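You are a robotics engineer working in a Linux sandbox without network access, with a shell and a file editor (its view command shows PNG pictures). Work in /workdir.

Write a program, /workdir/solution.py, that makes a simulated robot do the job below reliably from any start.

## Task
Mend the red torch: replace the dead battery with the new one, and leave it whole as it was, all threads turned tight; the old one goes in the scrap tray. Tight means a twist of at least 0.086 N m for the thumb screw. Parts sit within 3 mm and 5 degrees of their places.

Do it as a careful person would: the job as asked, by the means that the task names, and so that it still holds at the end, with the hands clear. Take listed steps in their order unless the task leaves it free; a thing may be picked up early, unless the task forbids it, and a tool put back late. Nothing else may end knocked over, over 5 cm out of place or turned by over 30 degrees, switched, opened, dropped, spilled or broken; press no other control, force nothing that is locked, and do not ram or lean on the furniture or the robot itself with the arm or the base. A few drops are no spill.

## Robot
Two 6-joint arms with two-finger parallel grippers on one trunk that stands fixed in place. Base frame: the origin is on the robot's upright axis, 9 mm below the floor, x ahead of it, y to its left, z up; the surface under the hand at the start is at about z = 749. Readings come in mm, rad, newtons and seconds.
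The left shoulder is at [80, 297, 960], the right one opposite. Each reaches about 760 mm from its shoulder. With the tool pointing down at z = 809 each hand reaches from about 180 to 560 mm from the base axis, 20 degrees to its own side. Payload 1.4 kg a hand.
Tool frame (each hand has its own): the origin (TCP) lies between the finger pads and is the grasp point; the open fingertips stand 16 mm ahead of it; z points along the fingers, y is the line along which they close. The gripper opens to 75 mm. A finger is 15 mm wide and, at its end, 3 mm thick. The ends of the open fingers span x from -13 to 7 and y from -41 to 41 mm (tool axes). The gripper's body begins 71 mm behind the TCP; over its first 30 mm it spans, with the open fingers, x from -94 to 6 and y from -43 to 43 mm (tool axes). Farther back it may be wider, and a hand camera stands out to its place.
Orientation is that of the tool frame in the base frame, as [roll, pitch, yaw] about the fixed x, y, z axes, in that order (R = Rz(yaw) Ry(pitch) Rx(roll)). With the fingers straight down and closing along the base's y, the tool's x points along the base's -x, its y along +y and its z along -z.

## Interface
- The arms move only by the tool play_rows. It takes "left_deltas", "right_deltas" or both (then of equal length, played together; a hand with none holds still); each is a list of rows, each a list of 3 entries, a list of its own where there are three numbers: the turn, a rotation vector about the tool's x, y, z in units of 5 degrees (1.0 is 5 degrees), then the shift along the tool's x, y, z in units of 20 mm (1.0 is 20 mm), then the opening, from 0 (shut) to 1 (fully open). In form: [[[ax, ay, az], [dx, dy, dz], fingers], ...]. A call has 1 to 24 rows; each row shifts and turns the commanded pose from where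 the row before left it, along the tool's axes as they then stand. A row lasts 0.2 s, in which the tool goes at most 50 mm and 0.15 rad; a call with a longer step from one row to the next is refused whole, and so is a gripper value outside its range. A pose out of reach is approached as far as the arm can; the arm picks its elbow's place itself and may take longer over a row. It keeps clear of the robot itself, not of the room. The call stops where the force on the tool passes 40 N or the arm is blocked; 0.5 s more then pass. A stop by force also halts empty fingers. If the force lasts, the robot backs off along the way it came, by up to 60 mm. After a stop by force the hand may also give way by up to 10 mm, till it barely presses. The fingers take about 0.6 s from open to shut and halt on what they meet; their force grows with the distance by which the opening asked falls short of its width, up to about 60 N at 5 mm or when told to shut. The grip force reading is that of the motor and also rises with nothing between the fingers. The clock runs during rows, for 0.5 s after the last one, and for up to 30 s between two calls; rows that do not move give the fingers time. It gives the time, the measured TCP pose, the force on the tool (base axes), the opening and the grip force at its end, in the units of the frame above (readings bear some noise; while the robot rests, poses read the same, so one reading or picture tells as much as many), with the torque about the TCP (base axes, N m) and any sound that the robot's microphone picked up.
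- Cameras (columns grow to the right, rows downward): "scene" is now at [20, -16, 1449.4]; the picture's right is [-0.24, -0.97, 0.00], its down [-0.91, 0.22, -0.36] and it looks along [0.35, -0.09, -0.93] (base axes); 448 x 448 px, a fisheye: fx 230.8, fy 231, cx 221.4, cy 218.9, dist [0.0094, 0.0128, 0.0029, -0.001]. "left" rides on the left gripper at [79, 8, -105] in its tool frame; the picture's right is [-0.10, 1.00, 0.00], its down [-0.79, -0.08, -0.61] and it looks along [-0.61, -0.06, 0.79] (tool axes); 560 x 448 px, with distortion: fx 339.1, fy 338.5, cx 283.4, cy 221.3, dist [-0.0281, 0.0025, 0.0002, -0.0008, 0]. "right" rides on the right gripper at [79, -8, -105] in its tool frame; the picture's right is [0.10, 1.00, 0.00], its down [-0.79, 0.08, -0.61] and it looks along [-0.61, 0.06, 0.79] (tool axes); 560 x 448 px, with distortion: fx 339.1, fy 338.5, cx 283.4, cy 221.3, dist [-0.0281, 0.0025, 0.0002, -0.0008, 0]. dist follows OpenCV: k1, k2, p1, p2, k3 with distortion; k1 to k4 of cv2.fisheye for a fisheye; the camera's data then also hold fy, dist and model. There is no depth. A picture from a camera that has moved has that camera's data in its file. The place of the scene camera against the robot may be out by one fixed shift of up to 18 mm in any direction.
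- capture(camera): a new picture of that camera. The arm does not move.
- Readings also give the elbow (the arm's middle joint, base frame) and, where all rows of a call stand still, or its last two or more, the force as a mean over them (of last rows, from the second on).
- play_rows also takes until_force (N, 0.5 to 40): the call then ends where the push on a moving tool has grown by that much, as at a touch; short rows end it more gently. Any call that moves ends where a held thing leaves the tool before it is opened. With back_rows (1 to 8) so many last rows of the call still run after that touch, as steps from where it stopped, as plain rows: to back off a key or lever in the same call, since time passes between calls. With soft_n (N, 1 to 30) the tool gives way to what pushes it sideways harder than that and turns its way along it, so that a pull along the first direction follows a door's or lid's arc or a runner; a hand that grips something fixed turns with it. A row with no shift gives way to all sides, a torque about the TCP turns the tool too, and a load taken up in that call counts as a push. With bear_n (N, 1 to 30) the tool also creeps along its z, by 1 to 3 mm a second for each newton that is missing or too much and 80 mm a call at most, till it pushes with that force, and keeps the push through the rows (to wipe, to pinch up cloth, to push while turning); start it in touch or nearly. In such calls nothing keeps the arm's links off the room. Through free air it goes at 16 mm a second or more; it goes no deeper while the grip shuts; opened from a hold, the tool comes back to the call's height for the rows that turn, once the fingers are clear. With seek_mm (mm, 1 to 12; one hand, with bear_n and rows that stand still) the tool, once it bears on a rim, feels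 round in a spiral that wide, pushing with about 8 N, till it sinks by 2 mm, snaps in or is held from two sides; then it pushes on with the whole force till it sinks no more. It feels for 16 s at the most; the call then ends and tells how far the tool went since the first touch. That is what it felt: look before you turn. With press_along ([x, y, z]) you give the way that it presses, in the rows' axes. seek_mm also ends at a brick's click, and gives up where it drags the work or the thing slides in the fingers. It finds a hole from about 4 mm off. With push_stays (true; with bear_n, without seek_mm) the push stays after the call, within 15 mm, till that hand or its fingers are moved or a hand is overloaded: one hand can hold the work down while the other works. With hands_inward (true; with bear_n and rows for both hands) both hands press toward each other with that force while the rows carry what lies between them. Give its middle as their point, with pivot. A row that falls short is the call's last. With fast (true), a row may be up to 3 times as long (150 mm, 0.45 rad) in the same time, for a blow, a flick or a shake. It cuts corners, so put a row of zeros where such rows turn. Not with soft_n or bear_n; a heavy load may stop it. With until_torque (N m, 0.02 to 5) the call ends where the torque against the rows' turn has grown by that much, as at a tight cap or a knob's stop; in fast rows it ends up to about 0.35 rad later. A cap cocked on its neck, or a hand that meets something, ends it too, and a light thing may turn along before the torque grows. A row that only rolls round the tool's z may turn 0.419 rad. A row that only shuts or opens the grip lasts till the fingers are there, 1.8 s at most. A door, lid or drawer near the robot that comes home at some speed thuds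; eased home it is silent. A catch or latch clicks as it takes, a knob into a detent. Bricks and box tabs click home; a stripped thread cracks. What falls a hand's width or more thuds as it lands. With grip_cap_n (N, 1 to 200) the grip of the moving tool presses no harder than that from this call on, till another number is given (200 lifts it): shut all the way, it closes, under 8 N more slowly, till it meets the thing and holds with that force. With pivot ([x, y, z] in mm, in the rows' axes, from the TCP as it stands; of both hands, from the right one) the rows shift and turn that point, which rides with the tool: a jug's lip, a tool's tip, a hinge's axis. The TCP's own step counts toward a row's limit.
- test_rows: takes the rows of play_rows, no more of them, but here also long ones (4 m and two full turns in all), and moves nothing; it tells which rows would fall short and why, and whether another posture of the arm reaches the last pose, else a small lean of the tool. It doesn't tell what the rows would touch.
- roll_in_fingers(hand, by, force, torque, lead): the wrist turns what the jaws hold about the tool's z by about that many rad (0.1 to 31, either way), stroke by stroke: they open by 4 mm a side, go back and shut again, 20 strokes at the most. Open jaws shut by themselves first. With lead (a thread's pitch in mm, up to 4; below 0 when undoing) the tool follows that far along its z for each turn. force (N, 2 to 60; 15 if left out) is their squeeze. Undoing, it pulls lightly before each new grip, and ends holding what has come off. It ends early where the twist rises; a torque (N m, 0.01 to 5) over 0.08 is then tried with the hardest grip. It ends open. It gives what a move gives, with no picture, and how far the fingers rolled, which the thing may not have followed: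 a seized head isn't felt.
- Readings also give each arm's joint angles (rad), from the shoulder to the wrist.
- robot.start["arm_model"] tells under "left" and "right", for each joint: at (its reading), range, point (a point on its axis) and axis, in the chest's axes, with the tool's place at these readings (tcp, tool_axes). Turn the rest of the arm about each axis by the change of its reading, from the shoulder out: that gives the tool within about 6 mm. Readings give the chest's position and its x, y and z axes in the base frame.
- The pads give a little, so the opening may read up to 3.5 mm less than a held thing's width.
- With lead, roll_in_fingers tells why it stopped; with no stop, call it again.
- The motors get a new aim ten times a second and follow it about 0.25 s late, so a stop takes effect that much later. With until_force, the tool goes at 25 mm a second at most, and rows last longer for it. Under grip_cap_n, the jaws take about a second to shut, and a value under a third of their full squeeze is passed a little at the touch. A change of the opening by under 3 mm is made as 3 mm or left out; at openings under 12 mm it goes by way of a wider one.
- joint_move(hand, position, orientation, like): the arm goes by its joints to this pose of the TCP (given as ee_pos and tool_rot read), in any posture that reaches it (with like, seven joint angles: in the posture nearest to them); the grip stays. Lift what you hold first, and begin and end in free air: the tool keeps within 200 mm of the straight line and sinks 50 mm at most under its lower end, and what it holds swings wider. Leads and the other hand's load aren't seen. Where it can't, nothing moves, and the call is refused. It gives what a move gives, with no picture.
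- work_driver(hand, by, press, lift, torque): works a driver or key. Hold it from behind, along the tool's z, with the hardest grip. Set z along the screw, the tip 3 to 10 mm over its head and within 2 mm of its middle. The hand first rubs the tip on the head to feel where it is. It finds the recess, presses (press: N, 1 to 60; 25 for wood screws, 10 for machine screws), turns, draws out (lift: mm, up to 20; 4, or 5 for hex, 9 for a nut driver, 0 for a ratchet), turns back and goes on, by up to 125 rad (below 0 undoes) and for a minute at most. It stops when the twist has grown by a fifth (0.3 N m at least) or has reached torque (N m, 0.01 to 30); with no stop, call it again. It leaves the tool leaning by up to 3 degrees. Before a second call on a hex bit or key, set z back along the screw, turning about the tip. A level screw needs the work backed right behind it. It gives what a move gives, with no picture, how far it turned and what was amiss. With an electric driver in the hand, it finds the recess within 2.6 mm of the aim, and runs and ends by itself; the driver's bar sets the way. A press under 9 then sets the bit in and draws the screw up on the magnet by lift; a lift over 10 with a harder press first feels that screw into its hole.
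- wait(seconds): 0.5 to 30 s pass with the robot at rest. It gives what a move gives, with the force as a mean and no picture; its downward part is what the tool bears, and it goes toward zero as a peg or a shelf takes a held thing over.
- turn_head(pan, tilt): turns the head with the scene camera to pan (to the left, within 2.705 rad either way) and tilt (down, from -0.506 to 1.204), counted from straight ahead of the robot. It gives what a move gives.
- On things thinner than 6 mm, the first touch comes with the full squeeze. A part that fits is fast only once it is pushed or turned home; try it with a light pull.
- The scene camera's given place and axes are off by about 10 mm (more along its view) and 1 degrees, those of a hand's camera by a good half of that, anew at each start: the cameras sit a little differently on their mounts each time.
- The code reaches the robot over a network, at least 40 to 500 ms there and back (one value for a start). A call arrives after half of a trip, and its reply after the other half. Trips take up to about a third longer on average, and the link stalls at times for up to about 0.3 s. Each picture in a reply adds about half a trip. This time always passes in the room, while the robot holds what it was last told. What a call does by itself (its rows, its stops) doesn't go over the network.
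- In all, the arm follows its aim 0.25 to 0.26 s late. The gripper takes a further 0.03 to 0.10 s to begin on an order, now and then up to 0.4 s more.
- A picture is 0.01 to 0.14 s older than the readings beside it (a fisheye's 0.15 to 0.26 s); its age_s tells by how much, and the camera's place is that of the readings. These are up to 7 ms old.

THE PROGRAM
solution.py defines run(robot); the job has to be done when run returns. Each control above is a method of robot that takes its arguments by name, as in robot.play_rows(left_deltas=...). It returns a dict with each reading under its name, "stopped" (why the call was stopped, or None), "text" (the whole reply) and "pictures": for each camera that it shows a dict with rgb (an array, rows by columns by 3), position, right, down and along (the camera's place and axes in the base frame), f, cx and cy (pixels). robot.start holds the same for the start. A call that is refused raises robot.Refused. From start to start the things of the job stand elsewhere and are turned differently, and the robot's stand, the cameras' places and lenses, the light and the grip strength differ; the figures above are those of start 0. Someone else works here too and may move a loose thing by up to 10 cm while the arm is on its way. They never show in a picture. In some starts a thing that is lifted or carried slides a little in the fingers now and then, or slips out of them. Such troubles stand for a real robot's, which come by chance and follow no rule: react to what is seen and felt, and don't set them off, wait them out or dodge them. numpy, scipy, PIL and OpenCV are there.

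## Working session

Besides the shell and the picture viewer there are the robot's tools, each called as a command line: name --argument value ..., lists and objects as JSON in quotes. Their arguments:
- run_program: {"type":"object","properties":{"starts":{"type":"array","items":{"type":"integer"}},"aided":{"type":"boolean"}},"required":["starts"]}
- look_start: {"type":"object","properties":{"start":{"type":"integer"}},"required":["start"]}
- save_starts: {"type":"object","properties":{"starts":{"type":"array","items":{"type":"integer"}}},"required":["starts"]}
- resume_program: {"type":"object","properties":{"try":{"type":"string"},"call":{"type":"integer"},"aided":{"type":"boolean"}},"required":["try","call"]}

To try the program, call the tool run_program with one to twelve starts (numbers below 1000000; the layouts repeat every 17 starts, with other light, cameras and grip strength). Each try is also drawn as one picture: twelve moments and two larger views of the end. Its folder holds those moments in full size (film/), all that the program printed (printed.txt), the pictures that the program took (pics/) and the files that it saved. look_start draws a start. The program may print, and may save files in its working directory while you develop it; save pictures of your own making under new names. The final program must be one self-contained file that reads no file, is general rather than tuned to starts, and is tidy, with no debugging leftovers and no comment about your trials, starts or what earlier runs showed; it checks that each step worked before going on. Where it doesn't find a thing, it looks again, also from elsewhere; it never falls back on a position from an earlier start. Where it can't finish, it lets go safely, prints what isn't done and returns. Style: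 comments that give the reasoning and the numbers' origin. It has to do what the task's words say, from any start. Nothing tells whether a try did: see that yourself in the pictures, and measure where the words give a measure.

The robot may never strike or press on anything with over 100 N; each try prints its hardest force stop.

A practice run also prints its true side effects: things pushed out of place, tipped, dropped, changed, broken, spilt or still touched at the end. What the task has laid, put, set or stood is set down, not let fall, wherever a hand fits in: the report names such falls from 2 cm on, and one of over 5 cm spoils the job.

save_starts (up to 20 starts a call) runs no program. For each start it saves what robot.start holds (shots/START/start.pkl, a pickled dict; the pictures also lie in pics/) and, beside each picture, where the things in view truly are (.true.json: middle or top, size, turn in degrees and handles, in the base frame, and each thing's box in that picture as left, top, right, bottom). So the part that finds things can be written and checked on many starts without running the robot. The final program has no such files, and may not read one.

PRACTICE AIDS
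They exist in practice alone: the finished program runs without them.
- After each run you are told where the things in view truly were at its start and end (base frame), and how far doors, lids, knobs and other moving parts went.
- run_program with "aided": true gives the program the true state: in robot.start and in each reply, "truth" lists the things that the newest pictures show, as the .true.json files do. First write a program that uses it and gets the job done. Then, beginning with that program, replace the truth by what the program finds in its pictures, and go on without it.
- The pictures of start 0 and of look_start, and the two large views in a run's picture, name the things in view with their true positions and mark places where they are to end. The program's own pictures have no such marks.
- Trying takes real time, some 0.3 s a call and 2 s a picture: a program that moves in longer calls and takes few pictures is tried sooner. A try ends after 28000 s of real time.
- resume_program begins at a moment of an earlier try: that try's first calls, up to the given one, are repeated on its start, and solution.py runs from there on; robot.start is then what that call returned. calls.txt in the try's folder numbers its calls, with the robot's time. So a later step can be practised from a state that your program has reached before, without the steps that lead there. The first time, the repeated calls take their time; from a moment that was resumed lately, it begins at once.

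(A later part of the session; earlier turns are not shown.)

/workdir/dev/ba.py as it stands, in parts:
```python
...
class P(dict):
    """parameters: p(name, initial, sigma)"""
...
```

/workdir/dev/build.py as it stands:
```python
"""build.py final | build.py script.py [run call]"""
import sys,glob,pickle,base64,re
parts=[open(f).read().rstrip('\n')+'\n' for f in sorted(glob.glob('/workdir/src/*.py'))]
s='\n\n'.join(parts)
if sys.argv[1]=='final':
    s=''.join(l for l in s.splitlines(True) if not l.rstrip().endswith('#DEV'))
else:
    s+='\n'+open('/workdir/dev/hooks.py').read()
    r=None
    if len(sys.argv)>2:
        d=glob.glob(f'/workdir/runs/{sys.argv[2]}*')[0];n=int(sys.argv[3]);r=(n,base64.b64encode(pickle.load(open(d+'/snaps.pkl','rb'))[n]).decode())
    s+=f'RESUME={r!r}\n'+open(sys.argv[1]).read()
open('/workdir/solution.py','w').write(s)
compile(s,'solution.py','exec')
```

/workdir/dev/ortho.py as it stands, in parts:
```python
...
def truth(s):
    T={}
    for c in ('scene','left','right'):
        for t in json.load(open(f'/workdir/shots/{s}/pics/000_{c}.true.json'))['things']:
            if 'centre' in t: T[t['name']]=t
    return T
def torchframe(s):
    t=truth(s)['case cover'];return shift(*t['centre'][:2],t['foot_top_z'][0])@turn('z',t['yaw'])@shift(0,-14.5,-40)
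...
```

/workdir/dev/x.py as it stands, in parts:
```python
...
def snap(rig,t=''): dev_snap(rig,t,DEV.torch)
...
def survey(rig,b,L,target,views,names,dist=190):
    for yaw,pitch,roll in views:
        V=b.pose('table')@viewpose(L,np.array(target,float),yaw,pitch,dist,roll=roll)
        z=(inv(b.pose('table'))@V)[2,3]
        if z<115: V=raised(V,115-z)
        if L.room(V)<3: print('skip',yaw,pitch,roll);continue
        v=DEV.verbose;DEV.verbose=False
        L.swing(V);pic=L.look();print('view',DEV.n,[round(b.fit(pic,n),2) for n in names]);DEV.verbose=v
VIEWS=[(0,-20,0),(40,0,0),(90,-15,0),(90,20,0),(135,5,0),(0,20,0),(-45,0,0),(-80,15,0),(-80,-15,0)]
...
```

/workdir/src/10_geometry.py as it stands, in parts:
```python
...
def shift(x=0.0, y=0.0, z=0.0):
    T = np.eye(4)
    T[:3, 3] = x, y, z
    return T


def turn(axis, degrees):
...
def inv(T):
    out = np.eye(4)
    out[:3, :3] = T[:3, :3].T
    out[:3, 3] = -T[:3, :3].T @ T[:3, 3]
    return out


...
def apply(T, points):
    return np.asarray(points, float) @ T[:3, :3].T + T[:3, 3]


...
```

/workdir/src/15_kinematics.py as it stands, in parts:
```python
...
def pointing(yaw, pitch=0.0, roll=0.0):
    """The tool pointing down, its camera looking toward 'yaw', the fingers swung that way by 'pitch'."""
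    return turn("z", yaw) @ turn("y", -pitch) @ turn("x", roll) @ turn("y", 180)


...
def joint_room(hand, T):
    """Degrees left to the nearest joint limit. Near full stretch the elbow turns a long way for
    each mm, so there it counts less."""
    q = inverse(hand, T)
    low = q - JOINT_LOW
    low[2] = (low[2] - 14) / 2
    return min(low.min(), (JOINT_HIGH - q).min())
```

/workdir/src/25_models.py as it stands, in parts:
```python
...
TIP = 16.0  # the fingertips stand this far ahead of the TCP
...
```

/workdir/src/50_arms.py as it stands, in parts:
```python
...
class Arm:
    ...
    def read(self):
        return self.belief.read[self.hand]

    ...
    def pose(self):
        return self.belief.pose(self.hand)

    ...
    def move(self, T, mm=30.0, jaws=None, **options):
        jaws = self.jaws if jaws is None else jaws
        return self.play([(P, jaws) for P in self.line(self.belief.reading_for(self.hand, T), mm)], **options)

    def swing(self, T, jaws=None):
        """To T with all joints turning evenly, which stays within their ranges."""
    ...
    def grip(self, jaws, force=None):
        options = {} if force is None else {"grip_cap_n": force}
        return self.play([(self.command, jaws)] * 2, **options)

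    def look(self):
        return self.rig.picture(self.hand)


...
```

```bash
cd /workdir && cat dev/pics.py dev/txt.py dev/ortho.py dev/models.py dev/fit_torch.py; tail -30 runs/020_start0/printed.txt; nproc; free -g
```

```text
"""pics.py run n1 n2 ... [-s scale] [-c cols] [--crop x0 y0 x1 y1 (in the upright picture)] : raw pictures by call number"""
import sys,cv2,numpy as np,glob,argparse,pickle
a=argparse.ArgumentParser();a.add_argument('run');a.add_argument('ns',nargs='*',type=int);a.add_argument('-c',type=int,default=2);a.add_argument('-s',type=float,default=1);a.add_argument('--crop',type=int,nargs=4);a.add_argument('-g',type=float,default=.8);a.add_argument('-f',action='store_true');a.add_argument('-l',type=int,default=0)
a=a.parse_args();d=glob.glob(f'/workdir/runs/{a.run}*')[0];L=[]
P=[(o['n'],k['camera'],o['pictures'][k['camera']]['rgb']) for n,k,o in pickle.load(open(d+'/log.pkl','rb')) if n=='capture']
if not a.ns: print([f'{n}{c[0]}' for n,c,_ in P])
for n,c,im in P[-a.l:]:
    if a.ns and n not in a.ns: continue
    if not isinstance(im,np.ndarray) or im.ndim==1: im=cv2.imdecode(np.frombuffer(im,'u1'),1)
    im=im[...,::-1] if c=='scene' else im[::-1,::-1,::-1];im=(255*(im/255.)**a.g).astype('u1');k=1
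    if a.f and glob.glob(f'{d}/fit_{n:04d}.jpg'): im=cv2.imread(f'{d}/fit_{n:04d}.jpg');k=2
    if a.crop: im=im[k*a.crop[1]:k*a.crop[3],k*a.crop[0]:k*a.crop[2]]
    im=cv2.resize(im,None,fx=a.s/k,fy=a.s/k,interpolation=cv2.INTER_CUBIC if a.s>k else cv2.INTER_AREA);cv2.putText(im,f'{n}{c[0]}',(3,14),0,.5,(0,255,255),1);L.append(im)
H=max(i.shape[0] for i in L);W=max(i.shape[1] for i in L)
L=[cv2.copyMakeBorder(i,0,H-i.shape[0],0,W-i.shape[1],0) for i in L];a.c=min(a.c,len(L))
while len(L)%a.c: L.append(L[0]*0)
cv2.imwrite('/workdir/dev/m.png',np.vstack([np.hstack(L[i:i+a.c]) for i in range(0,len(L),a.c)]))
import sys,pickle,glob
L=pickle.load(open(glob.glob(f'/workdir/runs/{sys.argv[1]}*')[0]+'/log.pkl','rb'))
for n,k,o in L:
    if str(o.get('n')) in sys.argv[2:]:
        print('---',o['n'],n,{a:b for a,b in k.items() if not a.endswith('deltas')})
        print('\n'.join(l for l in o['text'].splitlines() if not l.startswith(('left_','right_','chest','head','truth'))))
        print([k for k in o if not k.startswith(('left_','right_'))])
from ba import *
def truth(s):
    T={}
    for c in ('scene','left','right'):
        for t in json.load(open(f'/workdir/shots/{s}/pics/000_{c}.true.json'))['things']:
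            if 'centre' in t: T[t['name']]=t
    return T
def torchframe(s):
    t=truth(s)['case cover'];return shift(*t['centre'][:2],t['foot_top_z'][0])@turn('z',t['yaw'])@shift(0,-14.5,-40)
if __name__=='__main__':
  L=[]
  for s in range(17):
    d=pickle.load(open(f'/workdir/shots/{s}/start.pkl','rb'));T=torchframe(s);k=2.4
    X,Y=np.meshgrid(np.arange(-400,450,k),np.arange(350,-330,-k));W=apply(T,np.stack([X,Y,0*X],-1))
    p=Picture(d['pictures'][sys.argv[1]]);u=p.project(apply(inv(p.stated),W))
    im=cv2.remap(d['pictures'][sys.argv[1]]['rgb'][...,::-1].copy(),u.astype('f4'),None,cv2.INTER_CUBIC);im=(255*(im/255.)**.7).astype('u1')
    px=lambda x,y:(int((x+400)/k),int((350-y)/k))
    for x in range(-300,401,100):
        for y in range(-300,301,100): cv2.circle(im,px(x,y),1,(255,255,255),-1)
    for sg,c in ((1,(0,255,0)),(-1,(255,0,255))):
        o=apply(inv(T),[60,300*sg,0]);cv2.circle(im,px(*o[:2]),int(487/k),c,1)
    cv2.putText(im,str(s),(3,15),0,.6,(0,255,255),2);L.append(im)
    print(s,{n[:7]:(apply(inv(T),t['centre'])[:2].round().tolist(),round(wrap(t['yaw']-yaw_of(T)))) for n,t in truth(s).items() if n in('leaflet','scrap tray','new battery')},'sh',apply(inv(T),[[60,300,0],[60,-300,0]])[:,:2].round().tolist())
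  tile(L,4)
from ba import *
import fit_grip as G
gp=P().load('/workdir/dev/grip.json')
def occ(f):
    so=[Solid(s.points+0.7*np.sign(s.points-s.points.mean(0)),UNSURE,0,0) for s in f(gp)]
    return lambda p:so
shapes={k:occ(f) for k,f in G.gshapes.items()}
def hand(v): return G.gscene(gp,v)
pm=np.array([-1,1])
def section(x,w,h,r,n=7):
    a=np.linspace(0,np.pi/2,n)
    return [(x,s*(w-r+r*np.cos(t)),h-r+r*np.sin(t)) for s in (-1,1) for t in a]+[(x,-w,0),(x,w,0)]
def shell(p):
    w,h,r=p('w',25),p('h',30),p('r',9,3);xs=p.vec('xs',[-114,42,56,98,114],[0,5,5,5,0]);R=p('R',39,1);nk=p.vec('neck',[26.5,28.5,24],3)
    S=[section(xs[0],w,h,r),section(xs[1],w,h,r),section(xs[2],*nk),section(xs[3],*[p('R2',38.5,1)]*3),section(xs[4],R,R,R)]
    out=[Solid(a+b,RED,1,0) for a,b in zip(S,S[1:])];out[0].creases=1
    hz=[0,p('hz',9)];y0,y1=p.vec('hy',[56,68],1);a0,a1=p.vec('hr',[-98,-86],3);b0,b1=p.vec('hr2',[-95,-83],3);c0,c1=p.vec('hf',[22,37],4);d0,d1=p.vec('hf2',[3,12],4)
    out+=[prism([(a0,24),(a1,24),(b1,y0),(b1-2,y1),(b0,y1-5)],hz,RED,1,1),box([b1-2,d1-5],[y0,y1],hz,RED,1,1),prism([(c0,24),(c1,24),(d1+1,y1-3),(d1-5,y1),(d0,y0)],hz,RED,1,1)]
    return out
def cover(p):
    h=p('h',30);cx=p('clipX',-36.3)
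    return shell(p)+[box(p.vec('win',[-31,25],2),pm*p('winY',15),[h-1,h+0.1],PALE)]+[box(cx+s*np.array([26.5,29]),[56,68],[0,13],RED,0,0) for s in pm]
def flip(L): return [Solid(s.points*[1,1,-1],s.colour,s.outline,s.creases) for s in L]
def body(p): return flip(shell(p))+[box([16,36],[-28,-20],[-12,-3],UNSURE,0,0),Solid([(x,u,v) for x in (108,112) for u,v in ring(35)],UNSURE,0,0)]
def screw(p): return [post(0,0,p('scR',9,.5),[0,p('scH',10,1)],METAL,1,0.5),post(0,0,2.5,[-35,0],METAL,1,0,corners=12)]
def clip(p): return [box(pm*p('clipL',26,1),pm*p('clipW',9,1),p.vec('clipZ',[-7,15],1),DARK,1,0.5)]
def battery(p):
    x=p.vec('bx',[-46,33,45],2);w=pm*p('bw',22,1);z=[0,p('bh',30,1)]
    return [box(x[:2],w,z,YELLOW,1,1),box(x[1:],w,z,DARK,1,0)]
def block(p):
    h=p('blH',28,4);d=p('blD',25,3)
    return [box(pm*p('blL',40,4),pm*p('blW',15,3),[0,h],WOOD,1,1)]+[post(s*d,0,p('blR',3,1),[h-1,h+.1],SHADE,2,0,corners=16) for s in pm]
def cradle(p):
    x=p.vec('crX',[-125,42],4);w=p('crW',36,3);z=p.vec('crZ',[-30,-18],3)
    out=[box(x,pm*w,[-40,z[0]],WOOD,1,1)]
    for s in pm: out+=[box([x[0],p('crA',-85,5)],[s*p('crI',26),s*w],z,WOOD,1,1),box([p('crB',5,5),x[1]],[s*p('crI',26),s*w],z,WOOD,1,1)]
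    return out+[box([x[0],p('crC',-115)],pm*26,z,WOOD,1,1)]
shapes.update(cover=cover,body=body,screw=screw,clip=clip,battery=battery,block=block,cradle=cradle)
from models import *
TORCH=shift(442,164,789)@turn('z',-51)@shift(0,-14.5,0)
def true_tool(p,v): return v.tool@p.pose(f'v{v.run[5:8]}_{v.i}',8,3)
def scene(p,v):
    C=inv(true_tool(p,v)@G.mount(gp,v));T=C@TORCH;h=p('h',30)+p('scZ',0.5,1)
    return hand(v)+[('cover',T),('body',T),('clip',T@shift(p('clipX',-36.3),p('clipY',62,1))),('screw',T@shift(p('sx0',-102.2),p('sy0',0,.3),h)),('screw',T@shift(p('sx1',40),p('sy1',0,.3),h)),
      ('battery',C@shift(600,-52,749)@turn('z',-117)@p.pose('bat',[1,1,.3],[0,0,1])),('block',T@shift(-200,62,-40)@p.pose('blk',[15,15,.3],[0,0,5])),('cradle',T)]
if __name__=='__main__':
    views=[v for v in load('runs/004_start0') if v.open>70 or v.i in (96,125)]
    for v in views: v.start='0'
    p=P().load('/workdir/dev/torch.json')
    for v in views:
        k=f'v{v.run[5:8]}_{v.i}'
        if k+'.0' not in p:
            scene(p,v);r=np.arange(-10,10.1,2)
            coarse(p,shapes,scene,v,[k+f'.{i}' for i in range(3)],[r,r,r[::2]],('cover','screw','clip'))
    for reach,w in ((20,[10,8,6]),(14,[6,4,3])): adjust(p,shapes,scene,views,reach,w,free=('v','blk'))
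    for reach,w in ((12,[6,4,3]),(8,[3,2,2]),(6,[2,2,1.5]),(4,[1.5,1,1])): adjust(p,shapes,scene,views,reach,w)
    p.show();p.save('/workdir/dev/torch.json')
    tile([draw(views[i],1.5,(0,0,560,300)) for i in (0,2,6,13,16,19,22,28)],2)
   fit r 0.67 z3.0 body 0.26/99 [ 0.4 -2.5  3.4  0.6  1.4  0.8]; cradle 0.96/182 [ 0.4 -2.5  3.5  0.6  1.4  0.7]
227 t393/10 R1  p[29.2 -32.3 65.3] r[9.6 0.2 56.6] lag[3.3 -7.6 -0.9] F[0 -1 4] M[-0.10 -0.07 -0.04] o0.0 g45.7 
228 t394/11 R1  p[29.1 -28.3 69.3] r[9.7 0.2 57.3] lag[3.0 -5.7 0.1] F[-0 1 -2] M[-0.04 -0.00 -0.03] o0.0 g46.5 
231 t397/16 R8  p[26.2 -26.3 60.1] r[11.1 -1.0 61.3] lag[-3.2 4.7 27.8] F[2 -7 8] M[0.07 -0.07 -0.05] o0.0 g45.4 
== SNAP 232 held
233 t399/19 L2  p[-31.1 0.4 56.3] r[-0.4 -0.1 -0.8] lag[-0.2 -0.2 -4.2] F[-0 0 -2] M[0.02 -0.03 -0.00] o43.6 g35.9 
234 t400/20 L2  p[-31.9 0.6 56.6] r[-0.3 -0.2 -0.8] lag[-1.0 -0.1 -8.9] F[0 0 -4] M[0.07 -0.07 -0.02] o43.6 g36.1 
    true dead battery [-30.5   0.6  38. ] [94.0, 44.0, 30.0] yaw 0 tilt 0 [23. 54.]
    true torch body [ 2.  15.4 37. ] [228.0, 107.0, 72.0] yaw 0 tilt 0 [ 1. 73.]
236 t402/23 L2  p[-31.4 -0.2 57.5] r[-0.4 -0.3 -0.9] lag[-0.4 -0.9 -13.0] F[1 1 -5] M[0.05 0.03 -0.06] o43.6 g36.0 
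237 t403/25 L2  p[-32.2 1.0 59.6] r[-0.3 -0.5 -1.0] lag[-1.2 0.2 -15.9] F[0 0 -7] M[0.07 -0.02 0.04] o43.6 g36.2 
    true dead battery [-30.5   0.6  41. ] [94.0, 44.0, 30.0] yaw 0 tilt 0 [26. 56.]
    true torch body [ 2.  15.4 38. ] [228.0, 107.0, 72.0] yaw 0 tilt 2 [-1. 77.]
239 t404/27 L2  p[-32.2 1.1 62.3] r[-0.3 -0.7 -1.1] lag[-1.3 0.2 -18.3] F[1 1 -7] M[0.01 -0.06 0.07] o43.6 g36.2 
240 t405/29 L2  p[-33.2 0.5 70.9] r[-0.3 -0.9 -1.2] lag[-2.3 -0.4 -14.7] F[-0 1 -5] M[0.03 0.01 0.02] o43.6 g36.3 
    true dead battery [-31.9   0.5  52. ] [94.0, 44.0, 30.0] yaw 0 tilt 1 [37. 68.]
    true torch body [ 0.6 15.3 37. ] [228.0, 107.0, 72.0] yaw 0 tilt 0 [ 1. 73.]
242 t407/32 L2  p[-34.1 0.6 81.6] r[-0.3 -0.8 -1.1] lag[-3.2 -0.4 -8.9] F[-4 -3 -3] M[0.03 -0.03 0.01] o43.6 g36.5 
243 t408/35 L2  p[-34.6 0.1 85.4] r[-0.3 -0.9 -1.3] lag[-3.7 -0.9 -10.1] F[-4 -2 -3] M[0.06 -0.02 0.02] o43.6 g35.9 
    true dead battery [-34.   -0.4  68. ] [94.0, 44.0, 30.0] yaw 0 tilt 1 [52. 84.]
    true torch body [-0.1 15.9 37. ] [228.0, 107.0, 72.0] yaw 0 tilt 0 [ 1. 73.]
245 t410/37 L2  p[-33.6 0.8 91.6] r[-0.3 -0.9 -1.1] lag[-2.7 -0.3 -8.9] F[-2 -0 -4] M[0.03 -0.01 0.04] o43.6 g36.4 
246 t411/39 L2  p[-32.6 1.2 95.3] r[-0.3 -0.8 -1.1] lag[-1.7 0.0 -10.2] F[1 0 -3] M[0.06 -0.00 0.02] o43.6 g35.7 
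    true dead battery [-31.9   0.5  77. ] [94.0, 44.0, 30.0] yaw 0 tilt 1 [62. 93.]
    true torch body [-0.8 15.1 37. ] [228.0, 107.0, 72.0] yaw 0 tilt 0 [ 1. 73.]
248 t412/42 L2  p[-32.9 1.3 100.9] r[-0.3 -0.9 -1.1] lag[-2.0 0.1 -9.6] F[-3 -3 -4] M[0.08 -0.03 -0.02] o43.6 g36.4 
249 t413/44 L2  p[-33.0 0.7 106.3] r[-0.3 -0.8 -1.1] lag[-2.1 -0.6 -9.2] F[0 0 -4] M[0.02 -0.01 0.01] o43.6 g35.7 
    true dead battery [-32.6  -0.3  88. ] [94.0, 44.0, 30.0] yaw 0 tilt 1 [ 72. 104.]
    true torch body [-0.8 15.1 37. ] [228.0, 107.0, 72.0] yaw 0 tilt 0 [ 1. 73.]
== SNAP 250 battery out
2
               total        used        free      shared  buff/cache   available
Mem:               3           0           3           0           0           3
Swap:              0           0           0
```

View /workdir/start0/pics/000_scene.png

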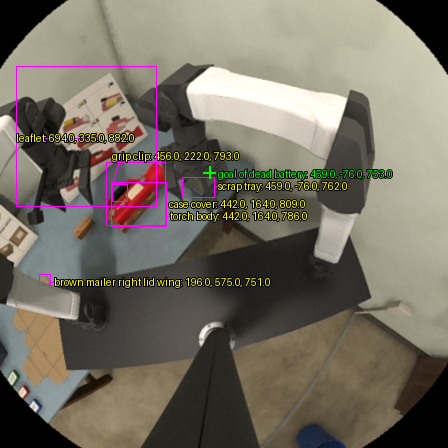

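```bash
cd /workdir && cat > dev/reach.py <<'EOF'
import sys;sys.path.insert(0,'/workdir/dev')
from ortho import *
for f in ('15_kinematics','25_models'): exec(open(f'/workdir/src/{f}.py').read())
def best(h,O,z,pit=(0,5,10,15,20,25,30,35,40,45,50,-10,-20),lift=40,m=4):
    out=[]
    for yaw in (0,180):
        for p in pit:
            G=O@shift(0,0,z)@pointing(yaw,p)@shift(0,0,-TIP)
            if min(joint_room(h,G),joint_room(h,shift(0,0,lift)@G))>m: out.append(f'{yaw}/{p}');break
    return ','.join(out) or '-'
if __name__=='__main__':
  for s in range(17):
    T=torchframe(s);t=truth(s);P=lambda n:shift(*t[n]['centre'][:2],T[2,3])@turn('z',t[n]['yaw'])
    sh=apply(inv(T),[[60,300,0],[60,-300,0]])[:,:2].round().astype(int).tolist()
    f=lambda O,z,**k:'L %-11s R %-11s'%(best('left',O,z,**k),best('right',O,z,**k))
    print('%2d'%s,'%-28s'%sh,int(T[2,3]),'| seat',f(T@shift(-33,0,40),2,lift=60),'| new',f(P('new battery'),12) if 'new battery' in t else '','| tray',f(P('scrap tray'),20) if 'scrap tray' in t else '')
EOF
python3 dev/reach.py
cat dev/x0.py > dev/x.py; cat >> dev/x.py <<'EOF'
def main(rig,b,L,R):
    H=lambda h,back=0: b.pose('body')@shift(25,-17,14+h)@pointing(100,58)@turn('z',90)@shift(0,0,-TIP-back)
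    R.move(H(12),10);R.move(H(60,120))
    tb=lambda x,y,z,*a: b.pose('table')@shift(x,y,z)@pointing(*a)@shift(0,0,-TIP)
    R.swing(tb(200,-250,200,80),75);R.look()
    L.move(tb(-33,0,130,0));L.look()
    L.swing(tb(-270,20,80,90));L.move(tb(-270,20,30,90));L.move(tb(-270,20,12,90),5);L.look();L.grip(70);L.move(tb(-270,20,120,90));L.look()
    snap(rig,'dead parked')
    survey(rig,b,L,(-25,0,40),VIEWS+[(20,-30,0),(60,-25,0),(110,-25,0),(-30,-25,0)],[['cradle']],170)
    survey(rig,b,L,(-220,0,10),[(0,-20,0),(40,0,0),(90,-15,0),(90,20,0),(135,-5,0),(170,-20,0)],[['cradle','block']],170)
    survey(rig,b,R,(196,-125,10),[(0,-20,0),(40,0,0),(90,-15,0),(90,20,0),(135,-5,0),(170,-20,0),(60,-30,0)],[['cradle']],230)
    snap(rig,'surveyed')
EOF
python3 dev/build.py dev/x.py 020 250
```

```text
 0 [[-346, -197], [120, -574]]  749 | seat L 0/0         R -           | new L -           R 180/35      | tray L 0/20        R 0/0,180/0  
 1 [[-372, -195], [67, -604]]   732 | seat L 0/0         R -           | new L 180/50      R 180/45      | tray L 0/25        R 0/0,180/0  
 2 [[-481, -103], [-87, -556]]  744 | seat L 0/0         R -           | new L -           R -           | tray L 0/50        R 0/10,180/-20
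 3 [[-392, -154], [10, -600]]   746 | seat L 0/0         R -           | new L 0/25        R -           | tray L 0/30        R 0/10,180/0 
 4 [[-468, -131], [-37, -548]]  742 | seat L 0/0         R -           | new L -           R 0/40        | tray L 0/45        R 0/0,180/-10
 5 [[-330, -114], [56, -573]]   736 | seat L 0/0         R -           | new L 180/35      R -           | tray L 0/25        R 0/25       
 6 [[-476, -106], [-37, -515]]  737 | seat L 0/0         R -           | new L -           R -           | tray L 0/45        R 0/0,180/-10
 7 [[-421, -84], [4, -508]]     744 | seat L 0/0         R -           | new L -           R -           | tray L 0/35        R 0/0,180/0  
 8 [[-351, -91], [66, -523]]    738 | seat L 0/0         R -           | new L 0/0         R -           | tray L 0/35        R 0/35       
 9 [[-367, -124], [100, -501]]  731 | seat L 0/0         R 0/0,180/20  | new L -           R 0/20        | tray L 0/20        R 0/0,180/0  
10 [[-426, -334], [171, -397]]  740 | seat L 0/15        R 0/0,180/0   | new L -           R 180/25      | tray L 0/45        R 0/0,180/0  
11 [[-388, -207], [72, -593]]   735 | seat L 0/0         R -           | new L -           R -           | tray L 0/30        R 0/0,180/0  
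12 [[-468, -132], [-37, -549]]  740 | seat L 0/0         R -           | new L -           R -           | tray L 0/45        R 0/0,180/-10
13 [[-465, -94], [-64, -539]]   730 | seat L 0/0         R -           | new L -           R -           | tray L 0/45        R 0/0,180/-20
14 [[-424, -130], [-22, -576]]  739 | seat L 0/0         R -           | new L -           R -           | tray L 0/35        R 0/5,180/0  
15 [[-494, -83], [-116, -549]]  735 | seat L 0/5         R -           | new L -           R -           | tray L 0/50        R 0/15       
16 [[-401, -106], [-32, -579]]  743 | seat L 0/0         R -           | new L 180/40      R -           | tray L 0/30        R 0/10,180/0 
```

resume_program --try "runs/020_start0" --call 250 --aided true

```text
start 0: the program ran to its end; ended at 492 s after 52 calls; force stops 0; side effects: none; picture: runs/021_start0/film.png
truly, at the start (base frame, mm): new battery middle [600.0, -52.0, 764.0], turned -117.0 degrees; case cover middle [442.0, 164.0, 809.0], turned -51.0 degrees; grip clip middle [456.0, 222.0, 793.0], turned -51.0 degrees; thumb screw middle [366.0, 234.0, 808.0], turned -51.0 degrees; scrap tray top [459.0, -76.0, 753.0], turned -51.0 degrees; torch body middle [442.0, 164.0, 786.0], turned -51.0 degrees; scrap tray middle [459.0, -76.0, 762.0], turned -51.0 degrees; leaflet middle [694.0, 335.0, 882.0], turned -57.0 degrees; brown mailer right lid wing middle [196.0, 575.0, 751.0], turned to 0.0 degrees (shut 90.0, open 0.0)
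truly, at the end (base frame, mm): new battery middle [600.0, -52.0, 764.0], turned -117.0 degrees; side lamp middle [323.0, 319.0, 754.0], turned -52.0 degrees; case cover middle [287.0, 112.0, 769.0], turned -51.0 degrees; battery keeper middle [275.0, 282.0, 755.0], turned -50.0 degrees; grip clip middle [302.0, 169.0, 760.0], turned -51.0 degrees; thumb screw middle [302.0, 72.0, 772.0], turned 5.0 degrees; dead battery middle [279.0, 378.0, 764.0], turned 40.0 degrees; scrap tray top [459.0, -76.0, 753.0], turned -51.0 degrees; scrap tray middle [459.0, -76.0, 762.0], turned -51.0 degrees; torch body middle [442.0, 165.0, 786.0], turned -51.0 degrees; brown mailer right lid wing middle [196.0, 575.0, 751.0], turned to 0.0 degrees (shut 90.0, open 0.0); brown mailer back wall middle [73.0, 597.0, 751.0], turned to -0.0 degrees (shut 90.0, open 0.0); brown mailer lid middle [136.0, 649.0, 751.0], turned to -0.0 degrees (shut 90.0, open 0.0); brown mailer middle [9.0, 544.0, 751.0], turned -51.0 degrees; brown mailer tuck flap middle [196.0, 698.0, 751.0], turned to -0.0 degrees (shut 90.0, open 0.0); brown mailer front wall middle [-55.0, 492.0, 751.0], turned to 0.0 degrees (shut 90.0, open 0.0)
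truly, parts that move: brown mailer right lid wing turns from 90 (shut) to 0 (open) degrees: 0 at the start, 0 to 0 on the way, 0 at the end; brown mailer right back ear turns from 90 (shut) to 0 (open) degrees: 0 at the start, 0 to 0 on the way, 0 at the end; brown mailer back wall turns from 90 (shut) to 0 (open) degrees: -0 at the start, -0 to -0 on the way, -0 at the end; brown mailer lid turns from 90 (shut) to 0 (open) degrees: -0 at the start, -0 to -0 on the way, -0 at the end; brown mailer tuck flap turns from 90 (shut) to 0 (open) degrees: -0 at the start, -0 to -0 on the way, -0 at the end; brown mailer right inner wall turns from 90 (shut) to 0 (open) degrees: -0 at the start, -0 to -0 on the way, -0 at the end; brown mailer right outer wall turns from 90 (shut) to 0 (open) degrees: -0 at the start, -0 to -0 on the way, -0 at the end; brown mailer front wall turns from 90 (shut) to 0 (open) degrees: 0 at the start, 0 to 0 on the way, 0 at the end
251 t416/42 R5  p[31.8 -35.2 69.0] r[9.3 -0.4 56.5] lag[2.5 -5.3 -5.4] F[0 3 -4] M[0.08 0.05 0.00] o0.0 g45.8 
252 t417/43 R6  p[49.4 -129.1 185.8] r[9.1 -0.1 56.7] lag[3.1 -0.2 -1.3] F[-1 3 -2] M[0.11 -0.04 0.01] o0.0 g46.2 
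253 t421/46 R13  p[199.5 -255.0 214.4] r[79.7 -1.1 0.1] lag[-0.5 -5.0 -1.5] F[-2 -8 -3] M[0.02 -0.01 -0.01] o74.6 g0.0 
255 t422/48 L2  p[-34.2 -1.2 135.9] r[0.0 -0.8 -0.7] lag[-1.1 -1.2 -10.1] F[-3 0 -5] M[0.02 -0.03 -0.05] o43.6 g36.0 
257 t426/51 L12  p[-270.0 20.1 90.1] r[89.8 -0.0 0.4] lag[0.1 0.1 -6.0] F[0 4 -2] M[-0.02 0.01 -0.06] o43.6 g36.2 
258 t427/52 L2  p[-269.9 21.0 42.1] r[90.0 0.4 0.3] lag[0.1 1.0 -4.0] F[-1 -4 -0] M[-0.04 -0.00 0.03] o43.6 g36.7 
259 t429/53 L4  p[-270.8 22.5 33.8] r[90.1 0.4 -0.1] lag[-0.8 2.5 5.9] F[0 -1 7] M[0.28 -0.16 0.06] o43.6 g36.2 
261 t431/55 L2  p[-270.2 22.6 34.3] r[90.1 0.4 -0.1] lag[-0.3 2.6 6.4] F[1 -0 1] M[-0.05 0.00 0.02] o69.6 g0.1 
262 t432/56 L4  p[-271.3 20.0 134.4] r[90.2 -0.3 0.2] lag[-1.3 0.0 -1.7] F[0 -4 -2] M[0.07 -0.04 0.05] o69.6 g0.0 
== SNAP 263 dead parked
skip 0 -20 0
view 265 [0.94]
view 267 [0.94]
view 269 [0.86]
view 271 [0.84]
view 273 [0.96]
view 275 [0.85]
view 277 [0.65]
view 279 [0.88]
skip 20 -30 0
skip 60 -25 0
view 282 [0.87]
view 284 [0.88]
view 286 [0.94]
view 288 [0.93]
view 290 [0.94]
view 292 [0.92]
view 294 [0.89]
view 296 [0.99]
skip 0 -20 0
view 298 [0.0]
skip 90 -15 0
view 300 [0.91]
skip 135 -5 0
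view 302 [0.81]
skip 60 -30 0
== SNAP 302 surveyed
```

```bash
cd /workdir && python3 dev/pics.py 021 265 267 269 271 273 275 279 284 -c 2 -s 1.7 --crop 0 0 560 290
```

```text
(no output)
```

View /workdir/dev/m.png

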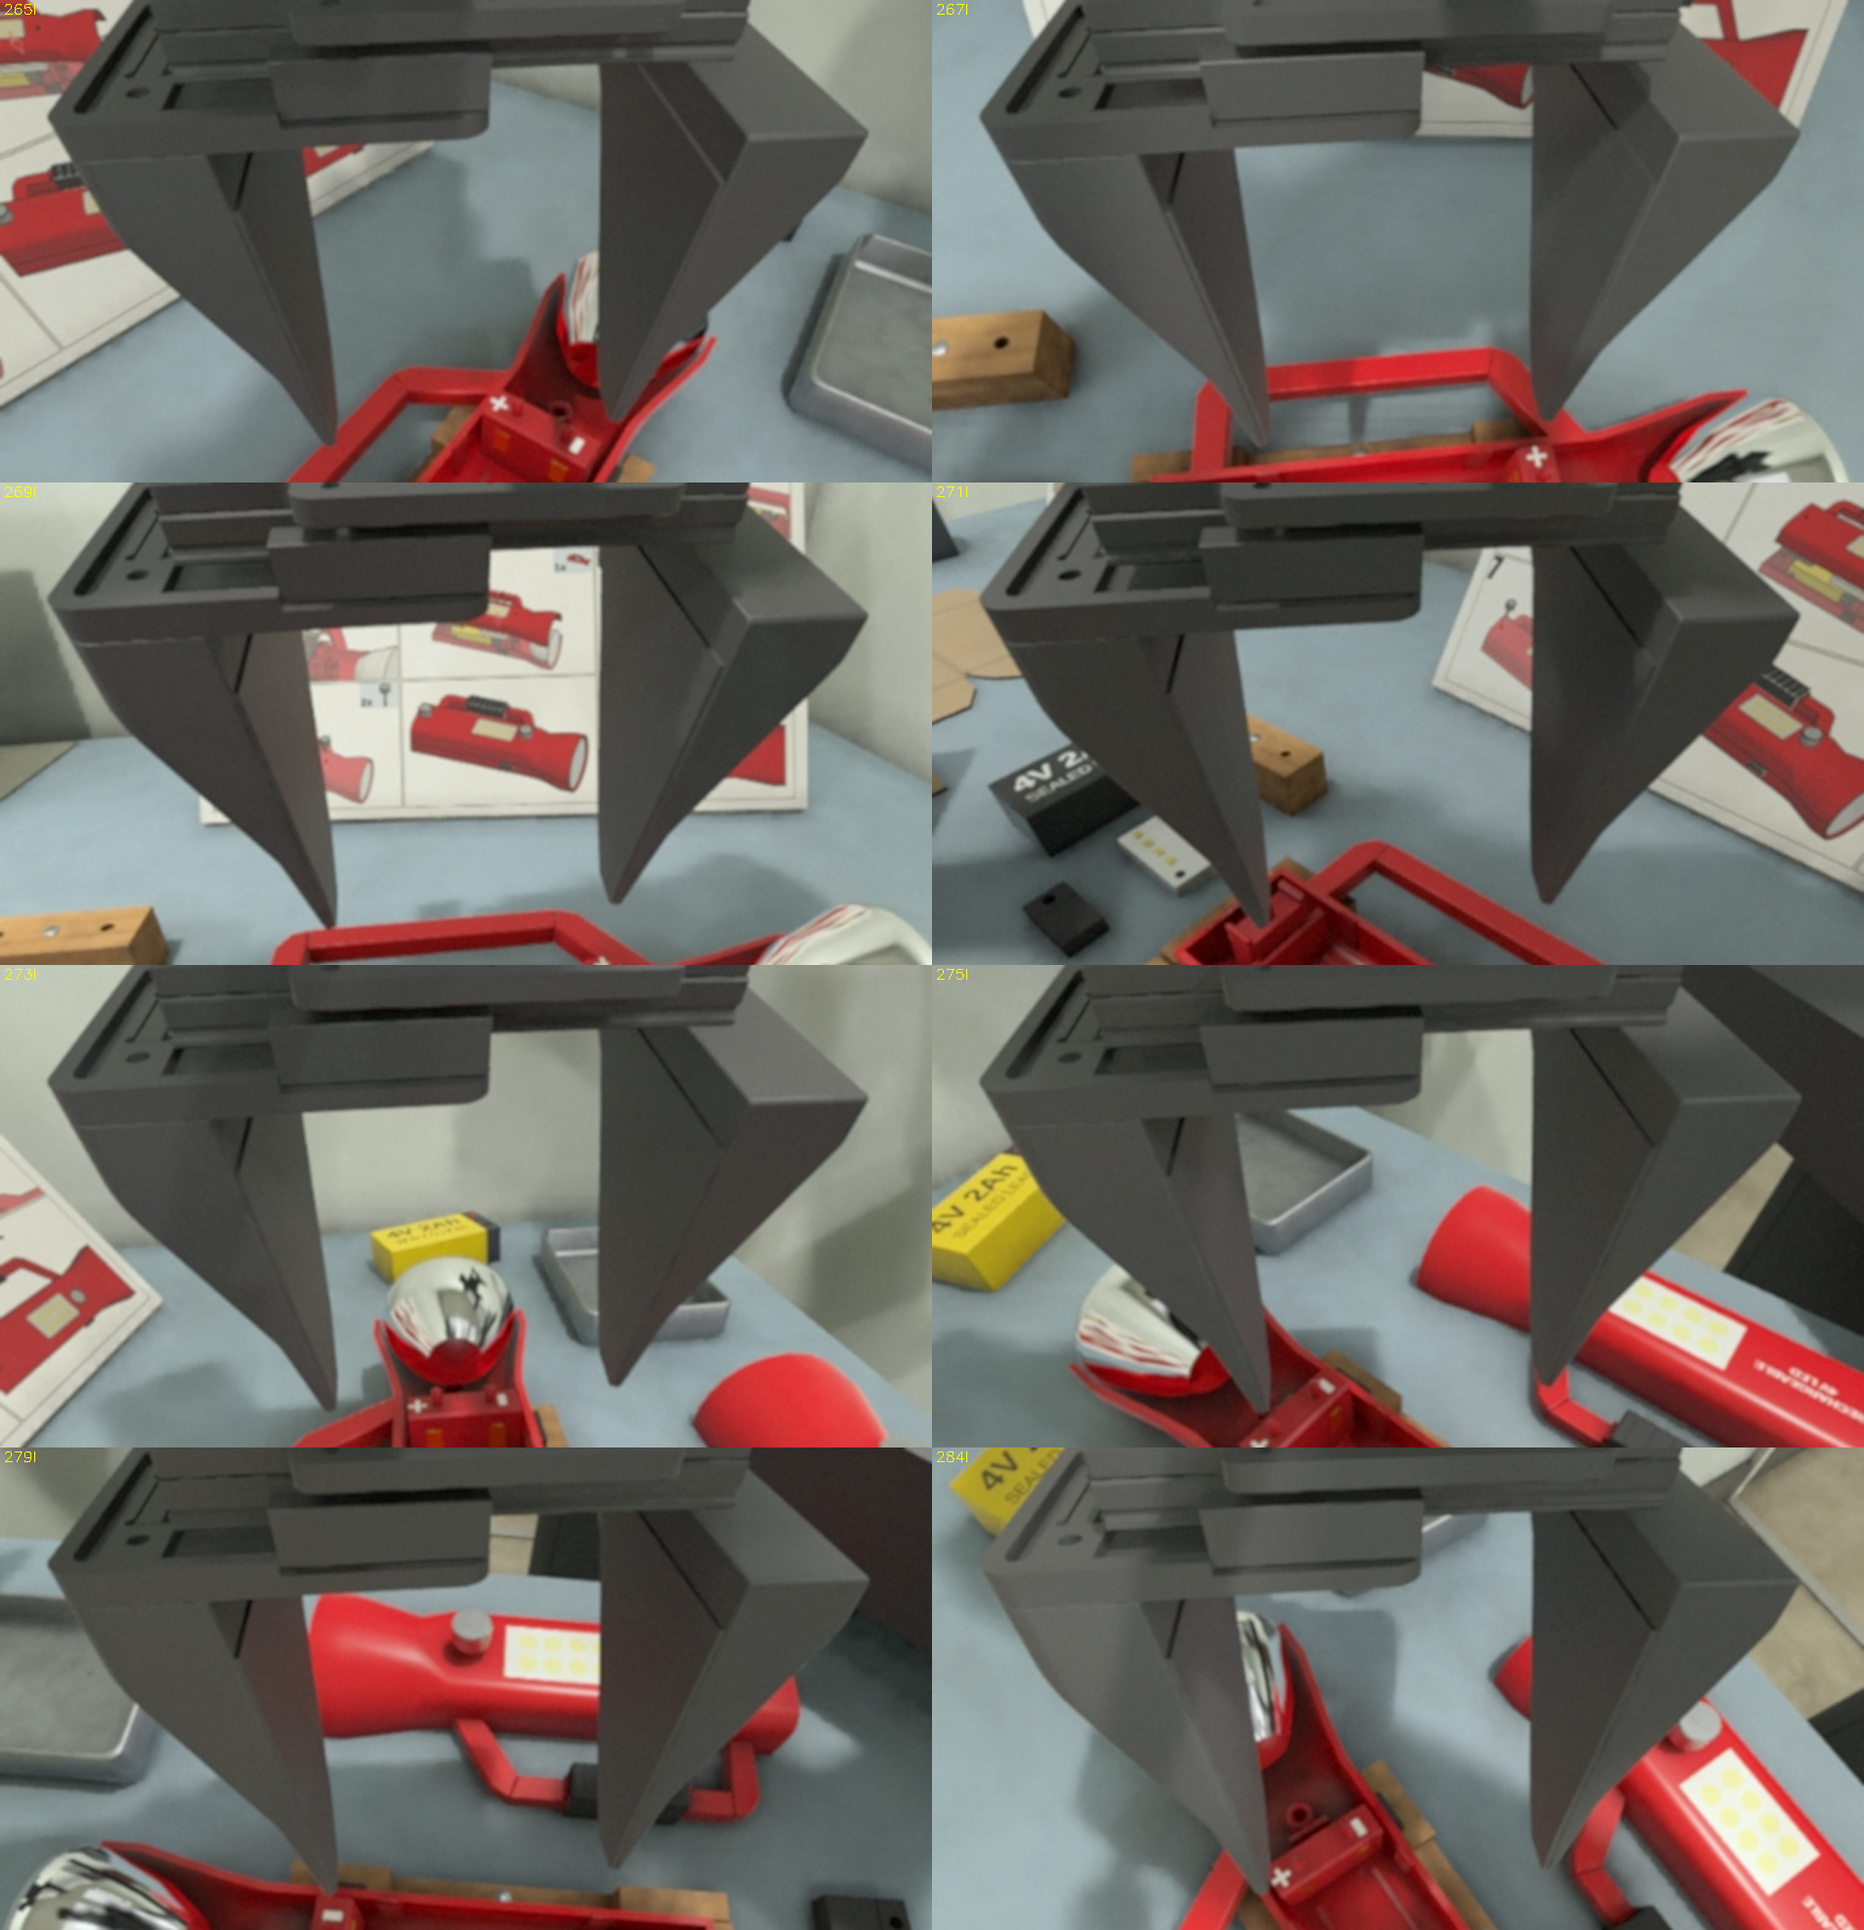

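```bash
cd /workdir && python3 dev/pics.py 021 265 267 269 271 273 275 279 284 -c 2 -s 1.8 --crop 30 190 530 448
```

```text
(no output)
```

View /workdir/dev/m.png

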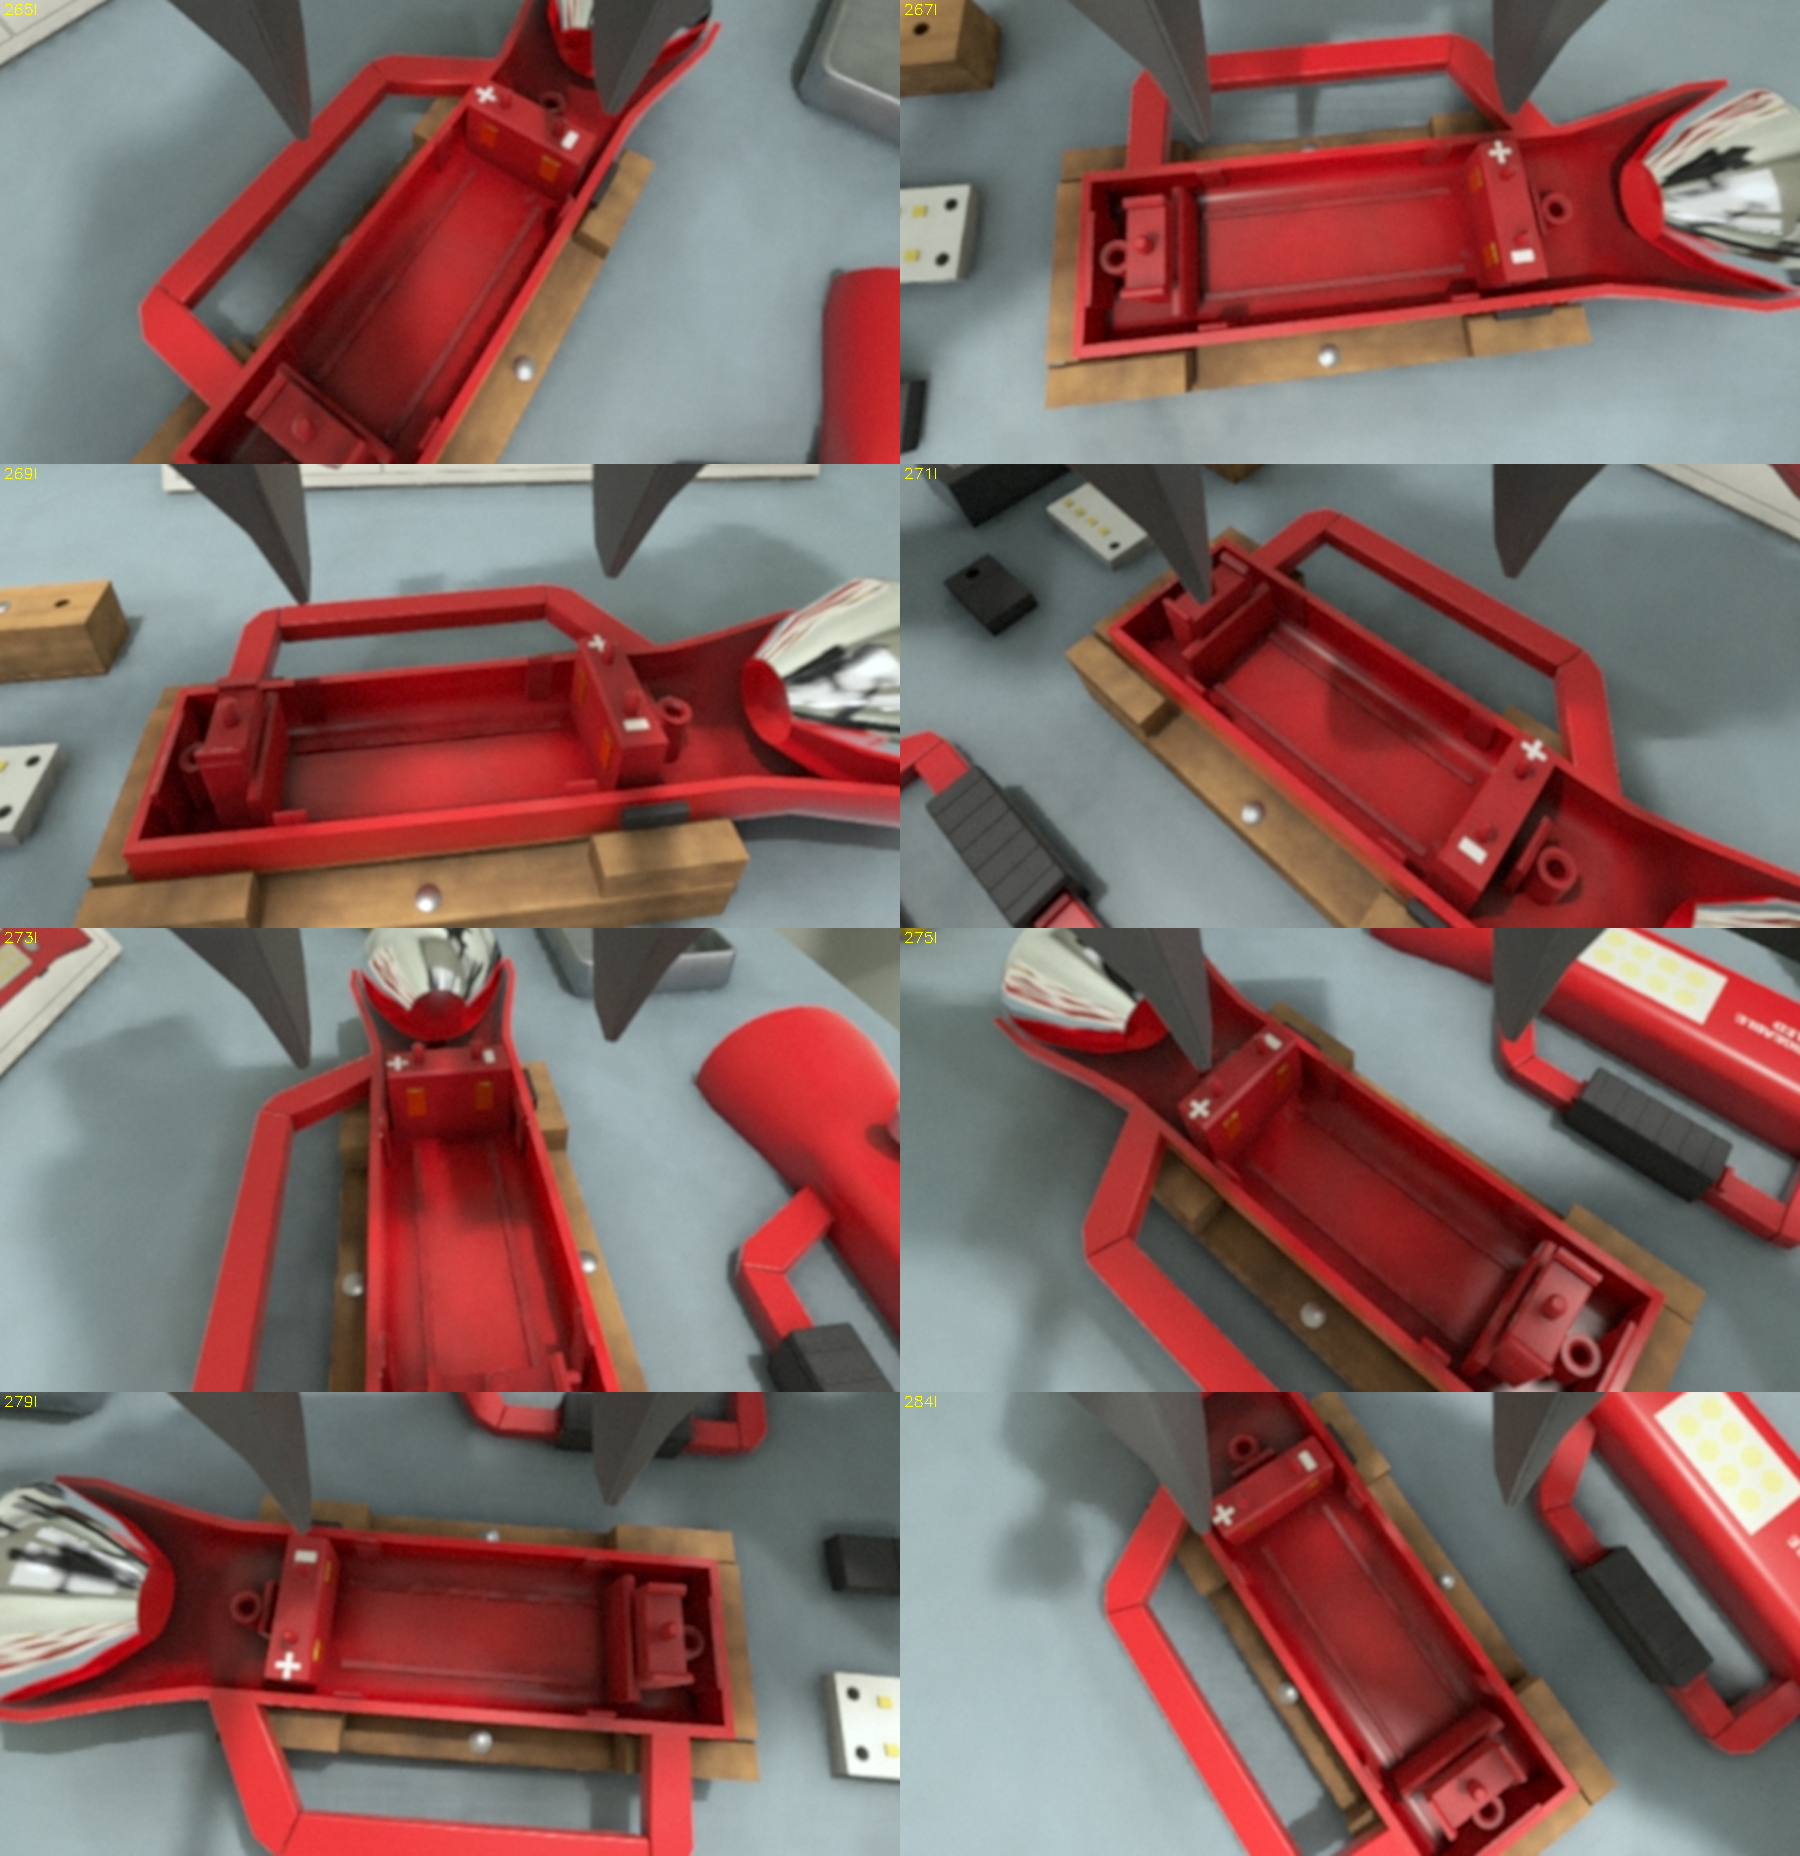

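```bash
cd /workdir && python3 dev/pics.py 021 255 286 288 290 294 296 298 300 302 -c 3 -s 1.15
```

```text
(no output)
```

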